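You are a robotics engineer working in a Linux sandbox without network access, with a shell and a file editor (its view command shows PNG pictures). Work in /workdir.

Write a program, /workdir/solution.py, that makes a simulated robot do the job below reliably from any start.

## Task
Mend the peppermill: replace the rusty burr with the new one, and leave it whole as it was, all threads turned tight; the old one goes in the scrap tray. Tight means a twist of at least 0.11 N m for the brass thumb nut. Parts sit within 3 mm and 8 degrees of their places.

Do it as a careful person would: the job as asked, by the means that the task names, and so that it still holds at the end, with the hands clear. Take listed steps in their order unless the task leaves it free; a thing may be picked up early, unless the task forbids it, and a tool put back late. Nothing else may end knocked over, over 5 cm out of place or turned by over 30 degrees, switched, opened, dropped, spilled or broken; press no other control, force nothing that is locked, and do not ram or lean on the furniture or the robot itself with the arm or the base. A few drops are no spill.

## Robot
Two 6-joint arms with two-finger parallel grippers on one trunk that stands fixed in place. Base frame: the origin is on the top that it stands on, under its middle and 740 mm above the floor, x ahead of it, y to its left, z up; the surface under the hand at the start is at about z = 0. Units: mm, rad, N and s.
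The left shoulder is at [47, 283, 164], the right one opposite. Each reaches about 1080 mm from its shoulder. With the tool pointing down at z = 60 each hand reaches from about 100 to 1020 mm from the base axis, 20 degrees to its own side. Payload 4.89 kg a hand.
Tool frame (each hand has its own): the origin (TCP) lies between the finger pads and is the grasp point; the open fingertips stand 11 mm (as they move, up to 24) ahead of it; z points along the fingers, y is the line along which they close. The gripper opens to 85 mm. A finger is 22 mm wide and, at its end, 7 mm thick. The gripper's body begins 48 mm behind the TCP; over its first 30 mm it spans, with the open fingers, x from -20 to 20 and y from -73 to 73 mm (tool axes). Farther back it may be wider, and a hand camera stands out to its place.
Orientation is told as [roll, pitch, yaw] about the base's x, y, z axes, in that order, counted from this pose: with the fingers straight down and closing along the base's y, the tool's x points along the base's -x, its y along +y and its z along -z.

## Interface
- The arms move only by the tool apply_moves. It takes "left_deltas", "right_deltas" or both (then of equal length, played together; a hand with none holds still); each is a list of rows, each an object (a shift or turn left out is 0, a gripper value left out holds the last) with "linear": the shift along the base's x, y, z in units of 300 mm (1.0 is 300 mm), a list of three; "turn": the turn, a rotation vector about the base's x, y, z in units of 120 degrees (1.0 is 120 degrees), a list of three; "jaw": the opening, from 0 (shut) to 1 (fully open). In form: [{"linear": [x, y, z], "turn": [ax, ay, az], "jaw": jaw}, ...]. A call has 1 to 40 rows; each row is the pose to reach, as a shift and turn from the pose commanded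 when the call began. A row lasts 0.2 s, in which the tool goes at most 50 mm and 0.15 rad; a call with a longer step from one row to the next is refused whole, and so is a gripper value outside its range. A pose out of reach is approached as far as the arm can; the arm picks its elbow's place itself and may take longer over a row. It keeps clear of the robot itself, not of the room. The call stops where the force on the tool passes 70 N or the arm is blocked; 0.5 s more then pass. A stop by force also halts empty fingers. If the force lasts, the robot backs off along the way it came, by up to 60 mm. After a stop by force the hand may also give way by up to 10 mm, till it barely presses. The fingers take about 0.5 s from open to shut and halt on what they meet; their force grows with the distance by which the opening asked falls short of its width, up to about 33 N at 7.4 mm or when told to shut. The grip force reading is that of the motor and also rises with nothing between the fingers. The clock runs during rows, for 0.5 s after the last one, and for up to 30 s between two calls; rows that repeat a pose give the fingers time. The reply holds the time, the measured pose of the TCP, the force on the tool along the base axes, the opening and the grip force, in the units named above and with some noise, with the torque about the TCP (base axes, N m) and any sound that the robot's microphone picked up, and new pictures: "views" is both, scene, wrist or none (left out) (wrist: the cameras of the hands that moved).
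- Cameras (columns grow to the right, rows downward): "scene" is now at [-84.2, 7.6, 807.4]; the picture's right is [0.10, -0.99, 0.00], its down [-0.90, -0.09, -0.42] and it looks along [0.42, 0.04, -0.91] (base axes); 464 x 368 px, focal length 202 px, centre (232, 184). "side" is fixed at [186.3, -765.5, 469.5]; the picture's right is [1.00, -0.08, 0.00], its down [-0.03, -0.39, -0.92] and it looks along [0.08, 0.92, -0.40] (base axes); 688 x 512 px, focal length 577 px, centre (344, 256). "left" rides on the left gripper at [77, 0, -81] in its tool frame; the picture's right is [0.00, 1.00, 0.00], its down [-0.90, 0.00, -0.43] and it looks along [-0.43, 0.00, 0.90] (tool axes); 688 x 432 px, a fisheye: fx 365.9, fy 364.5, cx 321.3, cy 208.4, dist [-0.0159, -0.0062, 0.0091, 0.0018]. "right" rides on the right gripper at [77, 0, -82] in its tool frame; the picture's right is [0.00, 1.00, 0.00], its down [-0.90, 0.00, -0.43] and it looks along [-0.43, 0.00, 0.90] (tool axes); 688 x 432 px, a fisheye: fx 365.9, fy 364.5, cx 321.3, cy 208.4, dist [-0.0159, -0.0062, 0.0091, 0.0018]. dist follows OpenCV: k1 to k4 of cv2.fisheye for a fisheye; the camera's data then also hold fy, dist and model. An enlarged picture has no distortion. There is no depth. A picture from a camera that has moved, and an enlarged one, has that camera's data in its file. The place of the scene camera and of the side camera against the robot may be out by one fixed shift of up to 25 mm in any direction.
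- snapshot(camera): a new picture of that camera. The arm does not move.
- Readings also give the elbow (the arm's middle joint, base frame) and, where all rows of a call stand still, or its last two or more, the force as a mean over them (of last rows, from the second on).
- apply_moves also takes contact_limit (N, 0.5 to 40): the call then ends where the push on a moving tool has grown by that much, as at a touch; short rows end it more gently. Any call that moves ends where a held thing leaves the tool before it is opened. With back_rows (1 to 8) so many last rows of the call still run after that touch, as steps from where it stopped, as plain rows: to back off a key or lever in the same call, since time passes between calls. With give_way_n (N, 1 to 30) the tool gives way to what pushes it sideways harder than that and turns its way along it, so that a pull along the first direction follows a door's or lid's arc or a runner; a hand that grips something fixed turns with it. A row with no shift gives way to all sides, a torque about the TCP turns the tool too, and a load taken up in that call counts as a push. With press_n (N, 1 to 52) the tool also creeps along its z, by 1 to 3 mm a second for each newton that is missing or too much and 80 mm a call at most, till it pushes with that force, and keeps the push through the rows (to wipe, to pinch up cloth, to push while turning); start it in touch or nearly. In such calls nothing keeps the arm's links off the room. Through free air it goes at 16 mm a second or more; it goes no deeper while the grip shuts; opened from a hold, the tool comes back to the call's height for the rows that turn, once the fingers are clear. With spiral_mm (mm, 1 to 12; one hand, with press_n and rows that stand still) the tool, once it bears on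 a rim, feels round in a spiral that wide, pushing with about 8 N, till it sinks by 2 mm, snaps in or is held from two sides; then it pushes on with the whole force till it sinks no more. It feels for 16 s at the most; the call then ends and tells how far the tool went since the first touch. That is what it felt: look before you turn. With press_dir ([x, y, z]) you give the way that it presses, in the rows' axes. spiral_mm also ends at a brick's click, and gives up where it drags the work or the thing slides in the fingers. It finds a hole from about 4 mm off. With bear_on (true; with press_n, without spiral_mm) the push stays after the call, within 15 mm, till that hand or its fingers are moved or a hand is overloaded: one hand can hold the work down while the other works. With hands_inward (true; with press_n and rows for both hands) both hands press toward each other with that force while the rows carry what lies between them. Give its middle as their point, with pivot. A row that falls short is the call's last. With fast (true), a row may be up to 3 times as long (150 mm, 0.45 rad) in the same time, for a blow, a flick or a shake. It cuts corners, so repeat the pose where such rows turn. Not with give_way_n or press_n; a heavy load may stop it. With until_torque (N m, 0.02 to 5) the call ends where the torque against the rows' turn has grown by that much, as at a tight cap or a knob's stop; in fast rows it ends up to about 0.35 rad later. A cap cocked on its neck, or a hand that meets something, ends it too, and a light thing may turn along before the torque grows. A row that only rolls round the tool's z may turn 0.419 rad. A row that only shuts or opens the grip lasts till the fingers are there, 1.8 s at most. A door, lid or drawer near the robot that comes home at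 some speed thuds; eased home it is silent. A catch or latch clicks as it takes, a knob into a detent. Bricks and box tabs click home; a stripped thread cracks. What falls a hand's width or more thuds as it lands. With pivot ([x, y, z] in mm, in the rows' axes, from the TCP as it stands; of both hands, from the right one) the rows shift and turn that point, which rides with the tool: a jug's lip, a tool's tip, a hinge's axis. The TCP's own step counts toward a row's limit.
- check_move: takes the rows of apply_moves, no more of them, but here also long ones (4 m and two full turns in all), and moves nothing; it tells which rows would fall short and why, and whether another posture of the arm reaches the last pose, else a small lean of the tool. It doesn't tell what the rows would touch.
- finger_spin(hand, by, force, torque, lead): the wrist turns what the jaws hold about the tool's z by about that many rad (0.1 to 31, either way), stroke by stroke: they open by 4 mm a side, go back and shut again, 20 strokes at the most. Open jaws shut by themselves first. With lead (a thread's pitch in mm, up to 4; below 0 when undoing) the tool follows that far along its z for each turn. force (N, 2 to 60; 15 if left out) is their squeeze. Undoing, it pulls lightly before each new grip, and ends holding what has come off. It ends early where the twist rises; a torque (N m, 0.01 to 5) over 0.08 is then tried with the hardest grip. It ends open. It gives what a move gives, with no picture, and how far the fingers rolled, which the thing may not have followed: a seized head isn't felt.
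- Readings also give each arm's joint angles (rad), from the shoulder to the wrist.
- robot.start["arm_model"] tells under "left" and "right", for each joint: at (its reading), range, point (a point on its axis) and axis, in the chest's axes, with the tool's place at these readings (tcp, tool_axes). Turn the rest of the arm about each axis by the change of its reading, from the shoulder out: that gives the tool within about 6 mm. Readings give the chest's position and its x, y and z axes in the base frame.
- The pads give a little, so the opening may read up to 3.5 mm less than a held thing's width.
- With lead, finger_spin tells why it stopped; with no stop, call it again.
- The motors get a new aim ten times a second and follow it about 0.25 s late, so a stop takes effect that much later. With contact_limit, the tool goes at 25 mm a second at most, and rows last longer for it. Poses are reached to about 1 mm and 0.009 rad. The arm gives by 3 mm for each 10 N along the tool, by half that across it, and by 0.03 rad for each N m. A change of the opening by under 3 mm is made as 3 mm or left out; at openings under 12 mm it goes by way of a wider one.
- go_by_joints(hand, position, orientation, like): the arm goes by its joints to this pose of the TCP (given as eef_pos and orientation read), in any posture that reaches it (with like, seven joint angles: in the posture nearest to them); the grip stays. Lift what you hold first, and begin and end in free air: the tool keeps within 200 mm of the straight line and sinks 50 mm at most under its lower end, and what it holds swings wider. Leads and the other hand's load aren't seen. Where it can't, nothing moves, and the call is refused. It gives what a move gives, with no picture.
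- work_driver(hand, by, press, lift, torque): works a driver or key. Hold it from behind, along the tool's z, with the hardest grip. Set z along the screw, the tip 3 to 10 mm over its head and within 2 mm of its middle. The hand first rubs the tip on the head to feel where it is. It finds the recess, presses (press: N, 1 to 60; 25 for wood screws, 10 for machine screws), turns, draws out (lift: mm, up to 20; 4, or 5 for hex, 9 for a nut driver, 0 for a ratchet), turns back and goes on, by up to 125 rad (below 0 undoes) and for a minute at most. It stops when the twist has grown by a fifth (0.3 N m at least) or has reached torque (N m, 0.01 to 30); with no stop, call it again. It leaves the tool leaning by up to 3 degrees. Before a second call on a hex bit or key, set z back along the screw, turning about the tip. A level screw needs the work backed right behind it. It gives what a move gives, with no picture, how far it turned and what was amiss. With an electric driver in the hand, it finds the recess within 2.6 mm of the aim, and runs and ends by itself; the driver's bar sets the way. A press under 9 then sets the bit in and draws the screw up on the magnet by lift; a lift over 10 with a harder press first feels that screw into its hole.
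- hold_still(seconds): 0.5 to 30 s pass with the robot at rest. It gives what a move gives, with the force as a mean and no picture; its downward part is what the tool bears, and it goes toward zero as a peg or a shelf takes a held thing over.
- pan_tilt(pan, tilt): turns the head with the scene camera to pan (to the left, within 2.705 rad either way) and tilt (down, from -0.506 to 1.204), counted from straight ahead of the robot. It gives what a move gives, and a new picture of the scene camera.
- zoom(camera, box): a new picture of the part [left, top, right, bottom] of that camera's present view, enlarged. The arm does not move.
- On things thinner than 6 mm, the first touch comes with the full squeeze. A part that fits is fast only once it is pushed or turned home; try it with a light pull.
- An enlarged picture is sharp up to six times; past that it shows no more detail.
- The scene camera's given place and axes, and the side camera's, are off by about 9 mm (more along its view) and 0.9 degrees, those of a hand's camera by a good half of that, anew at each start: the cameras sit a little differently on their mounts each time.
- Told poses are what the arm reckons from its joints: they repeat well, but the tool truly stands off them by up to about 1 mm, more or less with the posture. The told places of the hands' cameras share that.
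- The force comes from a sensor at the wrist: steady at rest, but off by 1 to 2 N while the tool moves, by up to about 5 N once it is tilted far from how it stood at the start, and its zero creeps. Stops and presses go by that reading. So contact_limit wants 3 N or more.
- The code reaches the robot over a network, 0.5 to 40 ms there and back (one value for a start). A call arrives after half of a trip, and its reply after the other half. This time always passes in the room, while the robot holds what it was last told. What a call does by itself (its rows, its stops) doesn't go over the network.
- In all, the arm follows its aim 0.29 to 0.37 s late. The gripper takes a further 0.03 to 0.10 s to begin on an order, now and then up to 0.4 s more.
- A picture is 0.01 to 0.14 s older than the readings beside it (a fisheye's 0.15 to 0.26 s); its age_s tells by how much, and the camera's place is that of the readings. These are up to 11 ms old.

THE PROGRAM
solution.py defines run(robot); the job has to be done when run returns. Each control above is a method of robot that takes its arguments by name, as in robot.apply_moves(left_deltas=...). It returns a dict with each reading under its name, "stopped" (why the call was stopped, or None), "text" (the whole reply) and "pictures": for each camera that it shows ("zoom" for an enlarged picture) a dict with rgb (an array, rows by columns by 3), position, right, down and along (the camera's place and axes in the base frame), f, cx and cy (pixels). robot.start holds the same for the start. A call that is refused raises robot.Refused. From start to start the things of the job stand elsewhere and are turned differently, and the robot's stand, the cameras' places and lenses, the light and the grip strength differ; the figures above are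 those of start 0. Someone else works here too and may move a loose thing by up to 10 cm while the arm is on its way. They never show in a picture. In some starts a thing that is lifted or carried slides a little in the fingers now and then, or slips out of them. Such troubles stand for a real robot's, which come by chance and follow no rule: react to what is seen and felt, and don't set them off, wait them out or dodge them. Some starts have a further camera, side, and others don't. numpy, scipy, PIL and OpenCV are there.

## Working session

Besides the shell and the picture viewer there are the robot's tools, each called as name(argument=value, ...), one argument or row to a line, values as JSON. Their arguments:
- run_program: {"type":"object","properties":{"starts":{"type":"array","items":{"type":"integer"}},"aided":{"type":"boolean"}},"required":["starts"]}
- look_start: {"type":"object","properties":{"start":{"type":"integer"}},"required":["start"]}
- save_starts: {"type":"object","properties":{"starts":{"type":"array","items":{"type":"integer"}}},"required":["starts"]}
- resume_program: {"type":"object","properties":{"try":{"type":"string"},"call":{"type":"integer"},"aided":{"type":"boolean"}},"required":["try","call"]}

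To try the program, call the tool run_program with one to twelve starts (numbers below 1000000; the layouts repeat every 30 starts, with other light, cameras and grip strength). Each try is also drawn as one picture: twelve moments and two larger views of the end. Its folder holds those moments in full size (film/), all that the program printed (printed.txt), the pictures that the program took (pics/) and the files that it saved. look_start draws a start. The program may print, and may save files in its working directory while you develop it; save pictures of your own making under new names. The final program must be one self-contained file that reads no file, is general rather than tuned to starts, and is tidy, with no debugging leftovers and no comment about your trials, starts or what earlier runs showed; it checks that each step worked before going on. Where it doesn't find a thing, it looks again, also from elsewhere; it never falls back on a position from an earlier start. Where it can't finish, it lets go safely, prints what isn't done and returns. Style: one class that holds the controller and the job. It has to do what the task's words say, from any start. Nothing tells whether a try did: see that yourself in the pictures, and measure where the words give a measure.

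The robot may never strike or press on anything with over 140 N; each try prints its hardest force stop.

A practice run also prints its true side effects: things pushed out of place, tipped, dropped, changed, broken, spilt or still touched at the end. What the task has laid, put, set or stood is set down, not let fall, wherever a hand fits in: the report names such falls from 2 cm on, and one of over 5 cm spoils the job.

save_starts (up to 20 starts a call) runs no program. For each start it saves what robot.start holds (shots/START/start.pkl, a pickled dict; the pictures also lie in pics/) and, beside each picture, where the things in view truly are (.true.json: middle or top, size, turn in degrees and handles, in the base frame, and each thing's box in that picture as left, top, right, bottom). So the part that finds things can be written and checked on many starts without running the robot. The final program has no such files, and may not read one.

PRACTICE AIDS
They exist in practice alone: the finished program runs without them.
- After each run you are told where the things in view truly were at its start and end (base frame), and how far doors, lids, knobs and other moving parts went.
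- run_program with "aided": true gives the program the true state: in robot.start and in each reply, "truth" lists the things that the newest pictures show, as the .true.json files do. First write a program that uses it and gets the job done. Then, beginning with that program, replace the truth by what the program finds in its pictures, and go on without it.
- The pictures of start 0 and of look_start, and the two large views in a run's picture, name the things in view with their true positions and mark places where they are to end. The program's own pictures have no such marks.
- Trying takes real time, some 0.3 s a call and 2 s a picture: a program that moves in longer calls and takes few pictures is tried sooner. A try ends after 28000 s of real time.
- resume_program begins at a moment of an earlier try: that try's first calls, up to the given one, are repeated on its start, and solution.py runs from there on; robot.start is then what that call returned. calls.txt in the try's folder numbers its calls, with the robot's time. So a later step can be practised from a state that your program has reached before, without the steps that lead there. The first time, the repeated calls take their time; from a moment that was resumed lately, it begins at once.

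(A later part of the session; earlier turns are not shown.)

```bash
cd /workdir && wc -l main.py && sed -n 1,420p main.py
```

```text
1232 main.py
"""Mend the peppermill with the right arm and its wrist camera.

Things are found by fitting their outlines to pictures. Poses are 4x4 matrices in the base frame
(mm, rad). A part's origin is the middle of its foot; the crank's arm points along its -x. The hand's
frame is the base frame's when the fingers point down: z runs to the wrist, the camera is at -x.

A setback that another attempt may cure raises InterruptedError; RuntimeError ends the job.
"""
import cv2
import numpy as np
from numpy.linalg import inv, norm
from scipy.spatial.transform import Rotation

MILL, NUT, CRANK, HOPPER = "mill body", "thumb nut", "crank", "hopper"
OLD_BURR, NEW_BURR = "rusty burr", "new burr"
SCRAP, SPARES, LEAFLET = "scrap tray", "spares tray", "leaflet"

# Per part: width in the jaws, height, foot's height on the mill, fingertips' height above the foot.
WIDTH = {NUT: 24.5, CRANK: 20, HOPPER: 58, OLD_BURR: 31.5, NEW_BURR: 31.5}
HEIGHT = {NUT: 19, CRANK: 30, HOPPER: 48, OLD_BURR: 27, NEW_BURR: 27}
SEAT = {NUT: 127, CRANK: 115, HOPPER: 65, OLD_BURR: 65, NEW_BURR: 65}
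TIPS_ABOVE_FOOT = {NUT: 3.2, CRANK: 3.2, HOPPER: 18, OLD_BURR: 6.5, NEW_BURR: 5}
# Where a fallen part is pinched, and the pitches and rolls at which a part may come to rest.
PINCH = {NUT: (0, 0, 13), CRANK: (-60, 0, 25), HOPPER: (0, 0, 30), OLD_BURR: (0, 0, 13), NEW_BURR: (0, 0, 13)}
BURR_RESTS = (0, 0), (1.57, 0), (2.15, 0), (np.pi, 0)
RESTS = {NUT: ((0, 0), (1.57, 0), (np.pi, 0)), HOPPER: ((0, 0), (1.45, 0), (np.pi, 0)),
         CRANK: ((0, 0), (0, 1.57), (0, -1.57), (0.27, np.pi)), OLD_BURR: BURR_RESTS, NEW_BURR: BURR_RESTS}
RING_TOP, STUD_TOP, NUT_LOOSE, PITCH = 70.5, 137, 133, 1.0
TRAY_FLOOR = {SCRAP: 4, SPARES: 5}
TRAY_RIM = {SCRAP: 22, SPARES: 12}
TIGHT_AIM, TIGHT_ENOUGH = 0.22, 0.15  # N m; the job asks for 0.11

ARM_AXIS, WRIST_OFFSET = np.array([60.0, -420.0]), 127
WRIST_BEHIND_TCP, WRIST_LINK, WRIST_RADIUS = 242, 100, 55
ROBOT_FEET = (((60, -420), 290), ((60, 380), 260), ((0, 0), 190))  # places, room to leave round them
LEFT_REST, LEFT_TURN = np.array([620, 290, 890]), np.array([0, -1.5, 0])
TIPS = 23.8  # how far the fingertips reach beyond the TCP at most
CARRY, SURVEY = 220, 400
STROKE = 5.7
TWELFTHS = np.array([0, -1, 1, -2, 2, -3, 3, -4, 4, -5, 5, 6]) * np.pi / 6

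# An outline point counts always, or only as the silhouette of a top or a bottom face.
ALWAYS, TOP, BOTTOM = 0, -1, 1


def frame(x=0.0, y=0.0, z=0.0, yaw=0.0, pitch=0.0, roll=0.0):
    """A pose, or an array of them if the arguments are arrays."""
    values = np.stack(np.broadcast_arrays(x, y, z, yaw, pitch, roll), -1).astype(float)
    flat = values.reshape(-1, 6)
    poses = np.tile(np.eye(4), (len(flat), 1, 1))
    poses[:, :3, :3] = Rotation.from_euler("ZYX", flat[:, 3:]).as_matrix()
    poses[:, :3, 3] = flat[:, :3]
    return poses.reshape(values.shape[:-1] + (4, 4))


def place(pose, points):
    return points @ np.swapaxes(pose[..., :3, :3], -1, -2) + pose[..., None, :3, 3]


def raised(pose, by):
    return frame(z=by) @ pose


def at_height(pose, z):
    return raised(pose, z - pose[2, 3])


def heading(pose):
    return np.arctan2(-pose[0, 1], pose[1, 1])


def is_upright(pose):
    return pose[2, 2] > 0.8


def has_heading(name, pose):
    """Whether it shows which way a part in this pose is turned."""
    return name == CRANK or (-0.8 < pose[2, 2] and (name == HOPPER or not is_upright(pose)))


def wrap(angle):
    return (angle + np.pi) % (2 * np.pi) - np.pi


def facing(pose, other):
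    """The pose, turned by half a turn if that brings its heading nearer to the other's."""
    return pose @ frame(yaw=np.pi * (np.cos(heading(pose) - heading(other)) < 0))


def span(reach, step):
    count = round(reach / step)
    return np.arange(-count, count + 1) * step


def grid(*axes):
    return np.stack(np.meshgrid(*axes, indexing="ij"), -1).reshape(-1, len(axes))


def neutral_yaw(pose):
    """The hand's yaw at this place when the wrist is in the middle of its range."""
    dx, dy = pose[:2, 3] - ARM_AXIS
    return np.arctan2(dy, dx) - np.arcsin(min(1, WRIST_OFFSET / np.hypot(dx, dy)))


def wrist_joints(hand):
    """The middles of the wrist's three housings at this pose of the hand."""
    last = hand @ frame(z=WRIST_BEHIND_TCP)
    left = frame(yaw=neutral_yaw(last))[:3, 1]
    back = np.cross(hand[:3, 2], left)
    middle = last[:3, 3] + WRIST_LINK * back / norm(back)
    return [last[:3, 3], middle, middle - WRIST_OFFSET * left]


def path(start, goal, step=40):
    """Poses from start to goal, turning the way that the wrist allows."""
    ends = []
    for pose in (start, goal):
        yaw, pitch, roll = Rotation.from_matrix(pose[:3, :3]).as_euler("ZYX")
        middle = neutral_yaw(pose)
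        ends.append(np.r_[pose[:3, 3], middle + wrap(yaw - middle), pitch, roll])
    change = ends[1] - ends[0]
    count = int(np.ceil(max(norm(change[:3]) / step, abs(change[3:]).sum() / 0.13, 1)))
    return frame(*np.linspace(*ends, count + 1)[1:].T)


def row(shift, turn):
    return {"linear": list(np.divide(shift, 300)), "turn": list(np.divide(turn, np.radians(120)))}


def circle(radius, z, count, kind=ALWAYS, x=0):
    """Outline points, each a place, a tangent and a kind."""
    angle = (np.arange(count) + 0.5) * 2 * np.pi / count
    c, s, ones = np.cos(angle), np.sin(angle), np.ones(count)
    return np.c_[x + radius * c, radius * s, z * ones, -s, c, 0 * ones, kind * ones]


def line(start, end, count, kind=ALWAYS):
    along = np.subtract(end, start)
    points = start + np.outer((np.arange(count) + 0.5) / count, along)
    return np.c_[points, np.tile([*along / norm(along), kind], (count, 1))]


def strip(x0, x1, half, z, count, kind=ALWAYS):
    return np.r_[line((x0, -half, z), (x1, -half, z), count, kind),
                 line((x1, half, z), (x0, half, z), count, kind)]


def square(half, z, count, kind=ALWAYS):
    return np.r_[strip(-half, half, half, z, count, kind),
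                 line((half, -half, z), (half, half, z), count, kind),
                 line((-half, half, z), (-half, -half, z), count, kind)]


def box(x0, x1, y0, y1, z0, z1):
    return "box", x0, x1, y0, y1, z0, z1


def block(half, z0, z1):
    return box(-half, half, -half, half, z0, z1)


def cone(r0, r1, z0, z1, x=0):
    return "cone", r0, r1, x, 0, z0, z1


def tray(name):
    rim = TRAY_RIM[name]
    return [box(-55, -50, -65, 65, 0, rim), box(50, 55, -65, 65, 0, rim),
            box(-55, 55, -65, -60, 0, rim), box(-55, 55, 60, 65, 0, rim)]


def fingers(gap):
    half = gap / 2
    return [box(-11, 11, half, half + 8, -TIPS, 14), box(-11, 11, -half - 8, -half, -TIPS, 14),
            box(-17, 17, half + 2, half + 30, 10, 48), box(-17, 17, -half - 30, -half - 2, 10, 48)]


def within(points, solids, margin):
    """Which points lie in the solids, these grown by the margin."""
    x, y, z = np.moveaxis(points, -1, 0)
    hit = np.zeros(x.shape, bool)
    for kind, a, b, c, d, z0, z1 in solids:
        if kind == "box":
            across = (x > a - margin) & (x < b + margin) & (y > c - margin) & (y < d + margin)
        else:
            across = np.hypot(x - c, y - d) < a + (b - a) * np.clip((z - z0) / (z1 - z0), 0, 1) + margin
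        hit |= across & (z > z0 - margin) & (z < z1 + margin)
    return hit


def flanks(solids, eye):
    """The lines along which a view from the side grazes the solids."""
    lines = []
    for kind, a, b, c, d, z0, z1 in solids:
        if kind == "box":
            ends = [((x, y, z0), (x, y, z1)) for x in (a, b) for y in (c, d)]
        else:
            dx, dy = eye[0] - c, eye[1] - d
            sides = np.arctan2(dy, dx) + np.array([-1, 1]) * np.arccos(min(a / np.hypot(dx, dy), 1))
            ends = [place(frame(c, d, 0, side), np.array([[a, 0, z0], [b, 0, z1]])) for side in sides]
        lines += [line(start, end, int(z1 - z0) // 2 + 2) for start, end in ends]
    return np.vstack(lines)


def fill(boxes):
    """Points spread through the boxes, a finger's thickness or so apart."""
    return np.vstack([grid(*(np.linspace(low, high, int((high - low) / 12) + 2)
                             for low, high in zip(solid[1::2], solid[2::2]))) for solid in boxes])


def sample(image, pixels):
    flat = pixels.reshape(-1, 2).astype(np.float32)
    rows = np.resize(flat, (len(flat) // 1024 + 1, 1024, 2))
    values = cv2.remap(image, rows, None, cv2.INTER_LINEAR, borderMode=cv2.BORDER_REPLICATE)
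    return values.reshape(-1, *image.shape[2:])[:len(flat)].reshape(pixels.shape[:-1] + image.shape[2:])


BURR_OUTLINE = np.r_[circle(5.22, 27, 32), circle(8.99, 27, 40), circle(15.2, 0, 36, BOTTOM)]
OUTLINE = {
    MILL: np.r_[square(43, 63.6, 20, TOP), square(43.25, 62.4, 20, BOTTOM), square(49.8, 8.2, 14, TOP),
                square(50.3, 0.5, 14, BOTTOM), circle(26.6, RING_TOP, 48), circle(31.1, RING_TOP, 48, TOP)],
    HOPPER: np.r_[circle(28.86, 48, 64), circle(26.28, 48, 64), circle(25.5, 0, 36, BOTTOM),
                  strip(11, 25, 4.1, 47.1, 10), strip(-25, -11, 4.1, 47.1, 10),
                  circle(5.6, 47.9, 16), circle(9.57, 47.9, 24, TOP)],
    NUT: np.r_[circle(7.97, 19, 40), circle(12.58, 15.14, 48), circle(12.35, 0, 48, BOTTOM)],
    CRANK: np.r_[square(9.82, 12, 10, TOP), square(9.71, 0.2, 10, BOTTOM), square(3.73, 12, 5),
                 strip(-56, -12, 6, 9.6, 20, TOP), strip(-56, -12, 6, 6.5, 20, BOTTOM),
                 circle(10.84, 27.76, 36, TOP, -60.1), circle(10.95, 16.45, 36, BOTTOM, -60.1)],
    OLD_BURR: BURR_OUTLINE,
    NEW_BURR: BURR_OUTLINE,
    LEAFLET: np.r_[line((0, -210, 1), (0, 210, 1), 40), line((0, 210, 1), (138, 210, 264), 30),
                   line((0, -210, 1), (138, -210, 264), 30)],
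}
FALLEN_BURR = np.r_[circle(5.22, 27, 20), circle(8.99, 27, 30), circle(15.3, 0, 40), circle(5.25, 0, 24),
                    circle(15.9, 17, 16, TOP)]
FALLEN_OUTLINE = {
    NUT: np.r_[circle(7.97, 19, 24), circle(12.58, 15.14, 30, TOP), circle(12.45, 0, 40), circle(3.7, 0, 24)],
    HOPPER: np.r_[circle(28.7, 47.6, 48), circle(26.28, 48, 30), circle(25.6, 0.9, 48), circle(17.3, 0, 48)],
    CRANK: np.r_[square(9.82, 12, 8, TOP), square(9.71, 0.2, 8, BOTTOM), square(3.73, 0, 4),
                 strip(-56, -12, 5.5, 10.6, 20, TOP), strip(-56, -12, 5.5, 5.3, 20, BOTTOM),
                 circle(4.5, 0.3, 12, x=-60), circle(9.5, 29.8, 20, TOP, -60)],
    OLD_BURR: FALLEN_BURR,
    NEW_BURR: FALLEN_BURR,
}
BURR_SOLIDS = [cone(15.85, 15.85, 0, 17), cone(15.85, 9.1, 17, 27)]
SOLIDS = {
    MILL: [block(50, 0, 8), block(38, 8, 62), block(43, 61.5, 64), cone(5, 5, 64, 127), cone(3, 3, 127, STUD_TOP)],
    HOPPER: [cone(25.8, 25.8, 0, 22), cone(25.8, 29, 22, 32.5), cone(29, 29, 32.5, 47.4)],
    NUT: [cone(12.6, 12.6, 0, 15), cone(12.6, 8, 15, 19)],
    CRANK: [block(10, 0, 12), box(-68, -10, -6, 6, 6.3, 10), cone(11, 11, 15.8, 28.2, -60), cone(4.5, 4.5, 0.3, 6, -60)],
    OLD_BURR: BURR_SOLIDS,
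    NEW_BURR: BURR_SOLIDS,
    SCRAP: tray(SCRAP),
    SPARES: tray(SPARES),
    LEAFLET: [box(max(z / 2 - 2, 0), 195, -210, 210, z, z + 38) for z in range(0, 265, 38)],
}
GRIPPER_BODY = [box(-20, 20, -73, 73, 48, 78), box(-45, 45, -45, 45, 78, 190), box(-100, -45, -30, 30, 60, 110)]

# Points that show a part's colour when it stands and when it has fallen, and the bounds of its red and blue against the table's (log ratios to green).
FACE = {NUT: circle(4, 19, 12), HOPPER: circle(27.6, 48, 24), CRANK: line((-40, 0, 9.6), (-16, 0, 9.6), 12),
        OLD_BURR: circle(7.1, 27, 12), NEW_BURR: circle(7.1, 27, 12)}
FOOT = {NUT: circle(8, 3, 12), HOPPER: circle(21, 3, 24), CRANK: line((-40, 0, 8), (-16, 0, 8), 12),
        OLD_BURR: circle(9, 3, 12), NEW_BURR: circle(9, 3, 12)}
BRASS = (-0.15, 0.45), (-3, -0.35)
COLOUR = {NUT: BRASS, HOPPER: BRASS, CRANK: ((-0.5, 0.05), (0, 0.7)),
          OLD_BURR: ((0.08, 0.6), (-0.5, 0.15)), NEW_BURR: ((-0.4, 0.05), (-0.05, 0.5)),
          SCRAP: ((0.65, 3), (-1, 0.5)), SPARES: ((-1, -0.32), (0.28, 1))}


def showing(name, pose, eye, blockers=()):
    """The points of a thing's outline that show from the eye, past its own and the blockers' solids."""
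    outline, local_eye = OUTLINE[name], place(inv(pose), eye)[0]
    if not is_upright(pose):
        outline = np.r_[FALLEN_OUTLINE[name], flanks(SOLIDS[name], local_eye)]
    sight = (local_eye - outline[:, :3]) / norm(local_eye - outline[:, :3], axis=1, keepdims=True)
    outward = sight[:, 0] * outline[:, 4] - sight[:, 1] * outline[:, 3]
    keep = (outward * np.sign(sight[:, 2]) * outline[:, 6] >= 0) & (abs((sight * outline[:, 3:6]).sum(1)) < 0.85)
    rays = place(pose, outline[keep, None, :3] + sight[keep, None] * np.arange(1, 170, 1.5)[:, None])
    hidden = np.zeros(len(rays), bool)
    for where, solids in [(pose, SOLIDS[name]), *blockers]:
        hidden |= within(place(inv(where), rays), solids, -0.7).any(1)
    return outline[keep][~hidden]


def bounds(name, pose):
    """The lowest and the highest corner of the box round a part."""
    points = place(pose, FALLEN_OUTLINE[name][:, :3])
    return points.min(0), points.max(0)


def lying(name, turn):
    """The pose of a part, turned so, that lies on the floor with its middle over the origin."""
    low, high = bounds(name, turn)
    return frame(*-(low + high)[:2] / 2, -low[2]) @ turn


def ways_to_lie(name, yaw):
    poses = []
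    for pitch, roll in RESTS[name]:
        rest = frame(yaw=yaw, pitch=pitch, roll=roll)
        count = (48 if name == CRANK else 18) if has_heading(name, rest) else 1
        poses += [turn @ lying(name, rest) for turn in frame(yaw=np.arange(count) * 2 * np.pi / count)]
    return poses


def footing(name, pose):
    """A level frame on the floor under the place where a part is to be pinched."""
    if is_upright(pose):
        return frame(*pose[:3, 3], heading(pose))
    x, y, _ = place(pose, np.array(PINCH[name]))[0]
    yaw = heading(pose) if pose[2, 2] < -0.8 else np.arctan2(pose[1, 2], pose[0, 2])
    return frame(x, y, bounds(name, pose)[0][2], yaw)


def righting(grip):
    """The lean of the hand that brings a part in this grip as near to upright as the hand can."""
    return frame(pitch=np.clip(-np.arctan2(grip[0, 2], grip[2, 2]), -0.5, 1.0))


class MillMender:
    def __init__(self, robot):
        self.robot = robot
        self.state = robot.start
        self.aim = self.hand
        self.lens = self.view(robot.start["pictures"]["right"])
        self.camera_on_hand = inv(self.hand) @ self.lens["camera"]
        self.mount = np.eye(4)
        self.table_colour = None
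        self.overview = []
        self.things = {}
        self.lost = {}
        self.held = None
        self.grip = None

    # The arm

    @property
    def hand(self):
        return frame(*self.state["right_eef_pos"], *self.state["right_orientation"][::-1])

    @property
    def gap(self):
        return self.state["right_finger_gap"]

    def rows(self, poses):
        turns = Rotation.from_matrix(poses[:, :3, :3] @ self.aim[:3, :3].T).as_rotvec()
        for before, turn in zip(turns, turns[1:]):
            if norm(turn - before) > np.pi:
                turn -= 2 * np.pi * turn / norm(turn)
        return [row((pose - self.aim)[:3, 3], turn) for pose, turn in zip(poses, turns)]

    def command(self, rows, goal, **options):
        """Plays the rows, and tells whether they were stopped or fell short of the goal."""
        self.state = self.robot.apply_moves(right_deltas=rows, **options)
        stopped, error = self.state["stopped"] or "", self.hand - goal
        ended_early = bool(stopped) or norm(error[:3, 3]) > 5 or norm(error[:3, :3]) > 0.08
        self.aim = self.hand if ended_early or "press_n" in options else goal
        self.check_grip("left the tool" in stopped)
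        return ended_early

    def rest(self):
        self.state = self.robot.hold_still(seconds=0.6)
        self.check_grip(False)

    def check_grip(self, gone):
        if self.held and (gone or self.gap < 0.6 * WIDTH[self.held]):
            name, self.held = self.held, None
            self.lost[name] = self.hand @ self.grip
            raise InterruptedError(f"the {name} slipped out of the fingers")

    def follow(self, poses, **options):
        for first in range(0, len(poses), 22):
            part = poses[first:first + 22]
            if self.command(self.rows(part), part[-1], **options):
                return True
        return False

    def approach(self, *goals, step=40):
        """Goes through free air by way of the goals, as far as the arm can; tells whether it got there."""
        legs = zip((self.aim,) + goals, goals)
        return not self.follow(np.concatenate([path(start, goal, step) for start, goal in legs]))

    def move(self, *goals, step=40):
        if not self.approach(*goals, step=step):
            raise InterruptedError("the arm did not get where it was sent")

    def feel(self, goal, step=3, force=4):
        """Goes slowly, and tells whether a touch ended the move."""
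        return self.follow(path(self.aim, goal, step), contact_limit=force)

    def lower(self, goal):
        """Goes down slowly where nothing should be in the way, and backs off if something is."""
        start = self.aim
        if self.feel(goal, step=8, force=6):
            self.move(start, step=20)
            raise InterruptedError("the hand was stopped on its way down")

    def settle(self, goal, tolerance=0.35):
        """Comes at the goal anew from above till the hand stands right over it."""
        for _ in range(5):
            if norm((self.hand - goal)[:2, 3]) < tolerance:
                return
            self.follow(np.array([raised(goal, 3), goal]))

    def jaws(self, gap):
        self.command([{"jaw": min(gap / 85, 1)}], self.aim)

    def twist(self, angle, rise=0.0, rate=0.4, **options):
        """Rolls the upright hand about its own axis."""
        shares = np.linspace(0, 1, int(np.ceil(abs(angle) / rate)) + 1)[1:]
        rows = [row([0, 0, rise * share], [0, 0, angle * share]) for share in shares]
        return self.command(rows, self.aim @ frame(z=rise, yaw=angle), **options)

    def is_clear(self, poses, gap, margin, ignore=()):
        """Whether the hand, its wrist and what it holds keep off the known things at these poses."""
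        points = place(poses, fill(fingers(gap) + GRIPPER_BODY)).reshape(-1, 3)
        wrist = np.vstack([wrist_joints(pose) for pose in poses])
        if wrist[:, 2].min() < WRIST_RADIUS + 20:
            return False
        if self.held:
```

```bash
cd /workdir && sed -n 420,860p main.py
```

```text
        if self.held:
            points = np.r_[points, place(poses @ self.grip, OUTLINE[self.held][::3, :3]).reshape(-1, 3)]
        return not any(within(place(inv(pose), body), SOLIDS[name], room).any()
                       for name, pose in self.resting().items() if name not in ignore
                       for body, room in ((points, margin), (wrist, margin + WRIST_RADIUS)))

    def route(self, goal):
        """Up, across at the lowest height that is clear, and down."""
        for z in (CARRY, 280, 340, SURVEY):
            up, over = at_height(self.aim, max(z, self.aim[2, 3])), at_height(goal, max(z, goal[2, 3]))
            if self.is_clear(path(up, over, 20), 85, 12):
                break
        return up, over, goal

    def travel(self, goal):
        up, over, _ = self.route(goal)
        self.move(up, over, at_height(goal, max(goal[2, 3], CARRY - 20)))
        if goal[2, 3] < CARRY - 21:
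            self.lower(goal)

    def look_from(self, x, y, z):
        self.approach(*self.route(frame(x, y, z, neutral_yaw(frame(x, y)))))

    def can_reach(self, goal):
        up, over, _ = self.route(goal)
        across = path(up, over, 300)
        poses = np.concatenate([[up], across[::-4][::-1], path(over, goal, 50)])
        return "every row" in self.robot.check_move(right_deltas=self.rows(poses))["text"]

    def choose(self, options, gap, ignore=()):
        """The first of these hand poses that can be lowered into, or None."""
        for margin in (10, 3):
            for hand in options:
                if abs(wrap(heading(hand) - neutral_yaw(hand))) > 2.9:
                    continue
                descent = frame(z=np.arange(0, 200, 15)) @ hand
                if self.is_clear(descent, gap, margin, ignore) and self.can_reach(hand):
                    return hand
        return None

    # Pictures

    @staticmethod
    def view(picture):
        camera = np.eye(4)
        camera[:3] = np.transpose([picture[key] for key in ("right", "down", "along", "position")])
        image = cv2.GaussianBlur(np.log(np.asarray(picture["rgb"], np.float32) + 14), (0, 0), 1)
        return {"camera": camera, "image": image, "size": np.array(image.shape[1::-1]), "directions": {},
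                "focal": np.array([picture["f"], picture.get("fy", picture["f"])]),
                "centre": np.array([picture["cx"], picture["cy"]]),
                "fisheye": picture["dist"] if picture.get("model") == "fisheye" else None}

    def note(self, picture):
        return dict(self.view(picture), hand=self.hand, gap=self.gap)

    def snapshot(self):
        self.rest()
        return self.note(self.robot.snapshot(camera="right")["pictures"]["right"])

    def zoom(self, name, pose, margin):
        """An enlarged picture of a thing at this pose and of so many mm around it."""
        self.rest()
        points = place(pose, OUTLINE[name][::3, :3])
        points = (points[:, None] + grid([-margin, margin], [-margin, margin], [0])).reshape(-1, 3)
        pixels = self.project(dict(self.lens, camera=self.hand @ self.camera_on_hand), points)
        low, high, size = pixels.min(0), pixels.max(0), self.lens["size"]
        half = int(np.clip((high - low).max() / 2, 60, size.min() / 2))
        u, v = np.clip((low + high) / 2, half, size - half).astype(int).tolist()
        reply = self.robot.zoom(camera="right", box=[u - half, v - half, u + half, v + half])
        return self.note(reply["pictures"]["zoom"])

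    def project(self, picture, points, mount=None):
        camera = picture["camera"] @ (self.mount if mount is None else mount)
        local = (points - camera[:3, 3]) @ camera[:3, :3]
        if picture["fisheye"] is None:
            factor = 1 / np.maximum(local[..., 2], 1)
        else:
            radius = np.hypot(local[..., 0], local[..., 1]) + 1e-9
            angle = np.arctan2(radius, local[..., 2])
            factor = angle * np.polyval([*picture["fisheye"][::-1], 1], angle ** 2) / radius
        return picture["centre"] + picture["focal"] * local[..., :2] * factor[..., None]

    def edges_in(self, picture, poses, outline, mount=None):
        """The pixels of outline points, and the outline's normals there."""
        pixels = self.project(picture, place(poses, outline[:, :3]), mount)
        along = self.project(picture, place(poses, outline[:, :3] + 0.1 * outline[:, 3:6]), mount) - pixels
        return pixels, along[..., ::-1] * [1, -1] / (norm(along, axis=-1, keepdims=True) + 1e-9)

    @staticmethod
    def in_frame(picture, pixels):
        return ((pixels > 3) & (pixels < picture["size"] - 4)).all(-1)

    @staticmethod
    def pixels_per_mm(picture, pose):
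        return picture["focal"][0] / norm((picture["camera"] - pose)[:3, 3])

    def resting(self):
        return {name: pose for name, pose in self.things.items() if name != self.held and name not in self.lost}

    def visible(self, picture, name, poses):
        """The points of a thing's outline that nothing hides, with the things at these poses."""
        scene = {**self.resting(), **({self.held: picture["hand"] @ self.grip} if self.held else {}), **poses}
        pose = scene.pop(name)
        blockers = [(scene[other], SOLIDS[other]) for other in scene
                    if other in FACE or other == MILL if norm((scene[other] - pose)[:2, 3]) < 150]
        outline = showing(name, pose, (picture["camera"] @ self.mount)[:3, 3],
                          blockers + [(picture["hand"], fingers(picture["gap"]))])
        return outline[self.in_frame(picture, self.project(picture, place(pose, outline[:, :3])))]

    def colour_matches(self, name, picture, points):
        """Which of the points show the colour of this thing."""
        pixels = self.project(picture, points)
        red, green, blue = np.moveaxis(sample(picture["image"], pixels) - self.table_colour, -1, 0)
        (red0, red1), (blue0, blue1) = COLOUR[name]
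        return ((red0 < red - green) & (red - green < red1) & (blue0 < blue - green) & (blue - green < blue1)
                & self.in_frame(picture, pixels))

    def agreement(self, picture, outline, poses, blur):
        """For each pose, how well the picture's edges, blurred by so many mm, run along the outline."""
        blur = round(max(blur * self.pixels_per_mm(picture, poses[len(poses) // 2]), 1))
        if blur not in picture["directions"]:
            dx, dy = (cv2.Sobel(picture["image"], cv2.CV_32F, *order) / 8 for order in ((1, 0), (0, 1)))
            xx, yy, xy = (dx * dx).sum(2), (dy * dy).sum(2), (dx * dy).sum(2)
            doubled = np.dstack([xx - yy, 2 * xy]) / (xx + yy + 0.04 ** 2)[..., None]
            picture["directions"][blur] = cv2.GaussianBlur(doubled, (0, 0), blur)
        scores = []
        for first in range(0, len(poses), 2000):
            pixels, normals = self.edges_in(picture, poses[first:first + 2000], outline)
            field, nx, ny = sample(picture["directions"][blur], pixels), normals[..., 0], normals[..., 1]
            along = field[..., 0] * (nx * nx - ny * ny) + field[..., 1] * 2 * nx * ny
            scores.append((along * self.in_frame(picture, pixels)).sum(1) / max(len(outline), 1))
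        return np.concatenate(scores)

    def sweep(self, picture, poses, about, shifts, blur):
        """Tries the things, as one body, at these shifts in the frame about.

        Returns the few best shifts that differ from each other, and the best score.
        """
        pieces = []
        for name, pose in poses.items():
            outline, local = self.visible(picture, name, poses), inv(about) @ pose
            pieces.append(np.c_[place(local, outline[:, :3]), outline[:, 3:6] @ local[:3, :3].T])
        outline = np.vstack(pieces)
        shifts = np.pad(shifts, ((0, 0), (0, 6 - shifts.shape[1])))
        scores = self.agreement(picture, outline[::len(outline) // 130 + 1], about @ frame(*shifts.T), blur)
        best, left = [], shifts[np.argsort(-scores)]
        while len(left) and len(best) < 4:
            best.append(left[0])
            left = left[norm((left - left[0]) * [1, 1, 1, 15, 15, 15], axis=1) > 2.5 * blur]
        return best, scores.max()

    @staticmethod
    def nearest_edges(picture, pixels, normals, reach):
        """How far along each normal the best edge within reach lies, in pixels, and a weight for it."""
        steps = np.arange(-np.ceil(reach) - 1.5, np.ceil(reach) + 2)
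        probes = pixels[:, None] + steps[:, None] * normals[:, None]
        beside = normals[:, None, ::-1] * [-1.5, 1.5]
        profile = sum(sample(picture["image"], probes + side * beside) for side in (-1, 0, 1)) / 3
        slope, offsets = norm(np.diff(profile, axis=1), axis=2), steps[1:-2] + 0.5
        before, here, after = slope[:, :-2], slope[:, 1:-1], slope[:, 2:]
        peaks = np.where((here >= before) & (here >= after), here, 0)
        best = np.arange(len(pixels)), np.argmax(np.sqrt(peaks) * np.exp(-(offsets / reach) ** 2), axis=1)
        bend = np.minimum(before[best] - 2 * here[best] + after[best], -1e-6)
        fraction = np.clip((before[best] - after[best]) / bend / 2, -0.5, 0.5)
        return offsets[best[1]] + fraction, np.minimum(peaks[best] / 0.06, 1) ** 2

    def adjust(self, pictures, scene, spread, values, reaches=(1.2, 0.8, 0.5, 0.4)):
        """Draws outlines onto the pictures' edges.

        scene(values) gives the camera's mount and the things' poses; spread tells how far from zero
        each value is likely to be. Returns the values and, for the worst picture, the share of
        outline points that lie on an edge.
        """
        for reach in reaches:
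            mount, poses = scene(values)
            nudged = [scene(values + 1e-3 * nudge) for nudge in np.diag(spread)]
            slopes, errors, weights, sources = [], [], [], []
            for index, picture in enumerate(pictures):
                for name, pose in poses.items():
                    outline, scale = self.visible(picture, name, poses), self.pixels_per_mm(picture, pose)
                    pixels, normals = self.edges_in(picture, pose, outline, mount)
                    offsets, weight = self.nearest_edges(picture, pixels, normals, max(reach * scale, 2.5))
                    moved = [self.project(picture, place(other[name], outline[:, :3]), other_mount)
                             for other_mount, other in nudged]
                    slopes.append(((np.array(moved) - pixels) * normals).sum(2).T / (1e-3 * scale))
                    errors.append(offsets / scale)
                    weights.append(weight)
                    sources.append(np.full(len(outline), index))
            slopes, errors, weights, sources = map(np.concatenate, (slopes, errors, weights, sources))
            change = np.zeros(len(values))
            for _ in range(4):
                trust = 3 * weights / (1 + ((errors - slopes @ change) / (reach / 2)) ** 2) ** 2
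                change = np.linalg.solve(slopes.T @ (slopes * trust[:, None]) + np.eye(len(values)),
                                         slopes.T @ (trust * errors) - values / spread)
            values = values + change * spread
        on_edge = weights * (abs(errors - slopes @ change) < 0.3)
        return values, min(on_edge[sources == index].sum() / max((sources == index).sum(), 40)
                           for index in range(len(pictures)))

    def match(self, picture, name, pose, about, shifts, blur, spread):
        """The pose of one thing, searched for by shifts in the frame about, and how well it fits."""
        def scene(values):
            return self.mount, {name: about @ frame(*values) @ inv(about) @ pose}

        starts = [np.zeros(6)] + self.sweep(picture, {name: pose}, about, shifts, blur)[0]
        fits = [self.adjust([picture], scene, np.array(spread, float), start) for start in starts]
        values, quality = max(fits, key=lambda fit: fit[1] - 0.005 * norm(fit[0] / spread))
        return scene(values)[1][name], quality

    # Finding things

    def on_shaft(self, name):
        foot = (inv(self.things[MILL]) @ self.things[name])[:3, 3]
        return name in self.resting() and norm(foot[:2]) < 7 and foot[2] > 55

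    def whole_mill(self):
        return {name: pose for name, pose in self.resting().items()
                if name == MILL or name in SEAT and self.on_shaft(name)}

    def shift_mill(self, motion):
        self.things.update({name: motion @ pose for name, pose in self.whole_mill().items()})

    def take_overview(self, x):
        pictures = []
        for y in (-250, 0, 230):
            self.approach(*self.route(frame(x, y, SURVEY)))
            pictures.append(self.snapshot())
        ground = grid(np.arange(100, 450, 10), np.arange(-400, 400, 10), [0])
        self.table_colour = np.median(sample(pictures[1]["image"], self.project(pictures[1], ground)), axis=0)
        return pictures

    def find_tray(self, name, pictures):
        """A patch of the tray's colour and size, seen from as nearly above as may be."""
        xs, ys = np.arange(0, 640, 2), np.arange(-620, 620, 2)
        best = 30
        for picture in pictures:
            mask = self.colour_matches(name, picture, grid(xs, ys, [TRAY_RIM[name] * 0.8]))
            mask = cv2.morphologyEx(mask.reshape(len(xs), -1).astype(np.uint8), cv2.MORPH_OPEN, np.ones((3, 3)))
            for contour in cv2.findContours(mask, cv2.RETR_EXTERNAL, cv2.CHAIN_APPROX_SIMPLE)[0]:
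                corners = cv2.boxPoints(cv2.minAreaRect(contour))[:, ::-1] * 2 + [xs[0], ys[0]]
                short, long = sorted(np.diff(corners[:3], axis=0), key=norm)
                middle = corners.mean(0)
                error = abs(norm(short) - 109) + abs(norm(long) - 129) + norm(middle - picture["camera"][:2, 3]) / 40
                if error < best:
                    best, self.things[name] = error, frame(*middle, 0, np.arctan2(short[1], short[0]))
        return best < 30

    def find_leaflet(self, pictures):
        trials = frame(*grid(np.arange(280, 620, 8), span(300, 8), [0], span(0.3, 0.05)).T)
        for blur in (6, 2):
            scores = sum(self.agreement(picture, OUTLINE[LEAFLET][::2], trials, blur) for picture in pictures)
            self.things[LEAFLET] = trials[scores.argmax()]
            trials = self.things[LEAFLET] @ frame(*grid(span(16, 2), span(16, 2), [0], span(0.06, 0.01)).T)

    def find_mill(self, pictures):
        """Looks closely where two views agree on brass at the mill's height, till the mill is seen there."""
        xs, ys = np.arange(100, 600, 4), np.arange(-400, 400, 4)
        cells = grid(xs, ys, [110])
        brass = [cv2.GaussianBlur(self.colour_matches(HOPPER, picture, cells).reshape(len(xs), -1).astype(np.float32),
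                                  (0, 0), 5).ravel() for picture in pictures]
        evidence = np.sort(brass, axis=0)[-2] * ~within(place(inv(self.things[LEAFLET]), cells * [1, 1, 0]),
                                                        SOLIDS[LEAFLET], 40)
        stack = {name: frame(z=pose[2, 3]) for name, pose in self.whole_mill().items()}
        self.things = {name: pose for name, pose in self.things.items() if name not in stack}
        for _ in range(3):
            spot = frame(*cells[evidence.argmax(), :2])
            evidence[norm(cells[:, :2] - spot[:2, 3], axis=1) < 50] = 0
            self.look_from(*spot[:2, 3], 290)
            picture = self.zoom(MILL, spot, 45)
            coarse = grid(span(27, 3), span(27, 3), [0], span(0.3, 0.1))
            fine = grid(span(4, 1), span(4, 1), span(16, 4), span(0.08, 0.04))
            fits = []
            for pose in spot @ frame(yaw=np.arange(12) * np.pi / 6):
                for shifts, blur in ((coarse, 2.5), (fine, 1)):
                    poses = {name: pose @ seat for name, seat in stack.items()}
                    best, score = self.sweep(picture, poses, pose, shifts, blur)
                    pose = pose @ frame(*best[0])
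                fits.append((score, pose))
            score, pose = max(fits, key=lambda fit: fit[0])
            if score > 0.2:
                spot = at_height(pose, 0)
                break
        else:
            spot = None
        self.things.update({name: (frame() if spot is None else spot) @ seat for name, seat in stack.items()})
        return spot is not None

    def survey(self):
        """Finds the mill, the trays and the leaflet, from further places if need be."""
        pictures = []
        for x in (230, 360, 170):
            latest = self.take_overview(x)
            pictures += latest
            self.find_leaflet(latest)
            self.find_tray(SPARES, pictures)
            if self.find_tray(SCRAP, pictures) and self.find_mill(latest):
                self.overview = pictures
                return
        raise RuntimeError("the mill or the scrap tray was not found")

    def calibrate(self):
        """Learns how the camera sits on the hand from five views of the mill; tells if they agree."""
        mill, pictures, equations, offsets = self.things[MILL], [], [], []
        for side, z, turn in ((70, 280, 0), (-70, 280, 0), (0, 200, 0), (0, 200, 2), (0, 200, -2)):
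            goal = frame(*mill[:2, 3], z, neutral_yaw(mill) + turn) @ frame(y=side)
            (self.travel if side else self.move)(goal)
            picture = self.zoom(MILL, raised(mill, 20), 15)
            shifts = grid(span(21, 1.5), span(21, 1.5), span(16, 4))
            best, _ = self.sweep(picture, self.whole_mill(), mill, shifts, 1)
            pictures.append(picture)
            equations.append(np.c_[-(picture["camera"] @ self.mount)[:3, :3], np.eye(3)[:, :2]])
            offsets.append(mill[:3, :3] @ best[0][:3])
        guess = np.linalg.lstsq(np.vstack(equations), np.concatenate(offsets), rcond=None)[0]
        old_mount, start = self.mount, self.whole_mill()

        def scene(values):
            motion = frame(*values[6:8]) @ mill @ frame(yaw=values[8]) @ inv(mill)
            poses = {name: motion @ pose for name, pose in start.items()}
            for name, (x, y, yaw) in ((HOPPER, values[9:12]), (CRANK, values[12:15])):
                poses[name] = poses[name] @ frame(x, y, 0, yaw)
            return old_mount @ frame(*values[:6]), poses

        spread = np.array([8, 8, 8, 0.01, 0.01, 0.01, 20, 20, 0.1, 0.3, 0.3, 0.02, 0.3, 0.3, 0.02])
        values = np.r_[guess[:3], 0, 0, 0, guess[3:], np.zeros(7)]
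        for reaches in ((3, 2, 1.5), (1.2, 0.8, 0.5, 0.4)):
            self.mount = scene(values)[0]
            values, quality = self.adjust(pictures, scene, spread, values, reaches)
        self.mount, poses = scene(values) if quality > 0.4 else (old_mount, start)
        self.things.update(poses)
        return quality > 0.4

    def see_mill(self):
        """Measures the mill from where the hand is, and returns the picture."""
        mill = self.things[MILL]
        picture = self.zoom(MILL, raised(mill, 20), 12)
        for reach, turn, step, needed in ((4, 0.04, 1, 0.6), (30, 0.4, 2, 0.45)):
            shifts = grid(span(reach, step), span(reach, step), [0], span(turn, 0.02 * step))
            pose, quality = self.match(picture, MILL, mill, mill, shifts, 0.7 * step, (reach, reach, 0.2, turn, 1e-5, 1e-5))
            if quality > needed:
                self.shift_mill(pose @ inv(mill))
                return picture
        if not any(self.find_mill(self.take_overview(x)) for x in (230, 360)):
            raise RuntimeError("the mill was not found again")
        raise InterruptedError("the mill had moved")

    def is_part(self, name, picture, pose, quality):
        face = place(pose, (FACE if is_upright(pose) else FOOT)[name][:, :3])
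        return quality > 0.42 and self.colour_matches(name, picture, face).mean() > 0.4

    def see_on_shaft(self, name, picture):
        """Looks for a part at any height on the shaft."""
        seat, turn = raised(self.things[MILL], SEAT[name]), {HOPPER: np.pi / 2, CRANK: 0.18}.get(name, 0.01)
        pitches = [-0.08, -0.04, 0] if name == CRANK else [0]
        for heights in (np.arange(0, 8), np.arange(8, STUD_TOP - SEAT[name] + 2)):
            shifts = grid([0], [0], heights, span(turn, 0.06), pitches)
            pose, quality = self.match(picture, name, seat, seat, shifts, 0.6, (0.4, 0.4, 30, turn, 0.05, 0.02))
            if self.is_part(name, picture, pose, quality):
                self.things[name] = pose
                self.lost.pop(name, None)
                return True
        return False

    def see_resting(self, name, guesses, reach):
        """Looks for a part within so many mm of these poses; returns the pose that fits best, or None."""
        picture = self.zoom(name, guesses[0], reach + 3)
        fits = []
        for guess in guesses:
            turn = min(reach / 35, 0.25) if has_heading(name, guess) else 0.01
            shifts = grid(span(reach, 1), span(reach, 1), [0], span(turn, 0.04))
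            spread = (reach, reach, 0.4, turn, 0.002 if is_upright(guess) else 0.02, 0.002)
            fits.append(self.match(picture, name, guess, footing(name, guess), shifts, 0.7, spread))
        pose, quality = max(fits, key=lambda fit: fit[1])
        return pose if self.is_part(name, picture, pose, quality) else None

    def measure_grip(self, slide=14):
        """Measures how the held part sits between the fingers."""
        name = self.held
        picture = self.zoom(name, self.hand @ self.grip, 4 + slide / 2)
        pose, pads = self.hand @ self.grip, self.hand @ frame(z=-12)
        turn = 0.12 if name in (CRANK, HOPPER) else 0.01
        shifts = grid(span(4, 1), [0], np.arange(-slide, 6), span(turn, 0.04), span(0.25, 0.05))
        pose, quality = self.match(picture, name, pose, pads, shifts, 0.7, (1, 0.3, 5, turn, 0.06, 0.005))
        if quality > 0.5:
            self.grip = inv(self.hand) @ pose
        return quality > 0.5

    def floor_at(self, points):
        """The height of what a part would stand on at these places."""
        z = np.zeros(len(points))
        for name, floor in TRAY_FLOOR.items():
            if name in self.things:
                z[within(place(inv(self.things[name]), points), [box(-55, 55, -65, 65, -99, 999)], 0)] = floor
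        z[within(place(inv(self.things[MILL]), points), [block(43, -99, 999)], 0)] = SEAT[HOPPER]
        return z

    def scan(self, name, middle):
        """Looks from above for a part anywhere around this place."""
        self.look_from(*middle, 290)
        picture = self.snapshot()
        cells = grid(span(170, 2.5), span(170, 2.5), [0]) + [*middle, 0]
        cells[:, 2] = self.floor_at(cells)
        busy = cv2.GaussianBlur(norm(cv2.morphologyEx(picture["image"], cv2.MORPH_GRADIENT, np.ones((3, 3))), axis=2), (0, 0), 5)
        cells = cells[sample(busy, self.project(picture, cells + [0, 0, HEIGHT[name] * 0.7])) > 0.12]
        for other, pose in self.resting().items():
            cells = cells[~within(place(inv(pose), cells + [0, 0, 4]), SOLIDS[other], 2)]
        if not len(cells):
            return False
        ways, eye = ways_to_lie(name, heading(self.lost[name])), np.array([0, 0, picture["camera"][2, 3]])
        outlines = [showing(name, way, eye) for way in ways]
        scores = np.array([self.agreement(picture, outline[::len(outline) // 70 + 1], frame(*cells.T) @ way, 1.2)
                           for way, outline in zip(ways, outlines)])
        for _ in range(4):
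            spot = cells[scores.max(0).argmax()]
            near = norm(cells - spot, axis=1) < 20
            guesses = [frame(*cells[near][scores[way, near].argmax()]) @ ways[way]
                       for way in np.argsort(-scores[:, near].max(1))[:20]]
            scores[:, near] = -1
            if self.see_resting(name, guesses, 7) is None:
                continue
            close = self.choose([frame(*spot[:2], z, neutral_yaw(frame(*spot)) + turn)
                                 for z in (spot[2] + 120, CARRY, 290) for turn in (0, 1.2, -1.2)], 85)
            if close is not None:
                self.travel(close)
                pose = self.see_resting(name, guesses, 7)
                if pose is not None:
                    self.things[name] = pose
                    del self.lost[name]
                    return True
        return False

    def search(self, name):
        """Finds a lost part: on the mill, around the place where it was last, or anywhere on the table."""
        last = self.lost[name][:2, 3]
        self.jaws(85)
        if norm(last - self.things[MILL][:2, 3]) < 60:
            self.travel(at_height(self.things[MILL], CARRY))
            if self.see_on_shaft(name, self.see_mill()):
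                return
        places = sorted(grid([190, 390], [-330, -110, 110, 330]), key=lambda middle: norm(middle - last))
        for middle in [np.maximum(last, [170, -500])] + places:
            if self.scan(name, middle):
```

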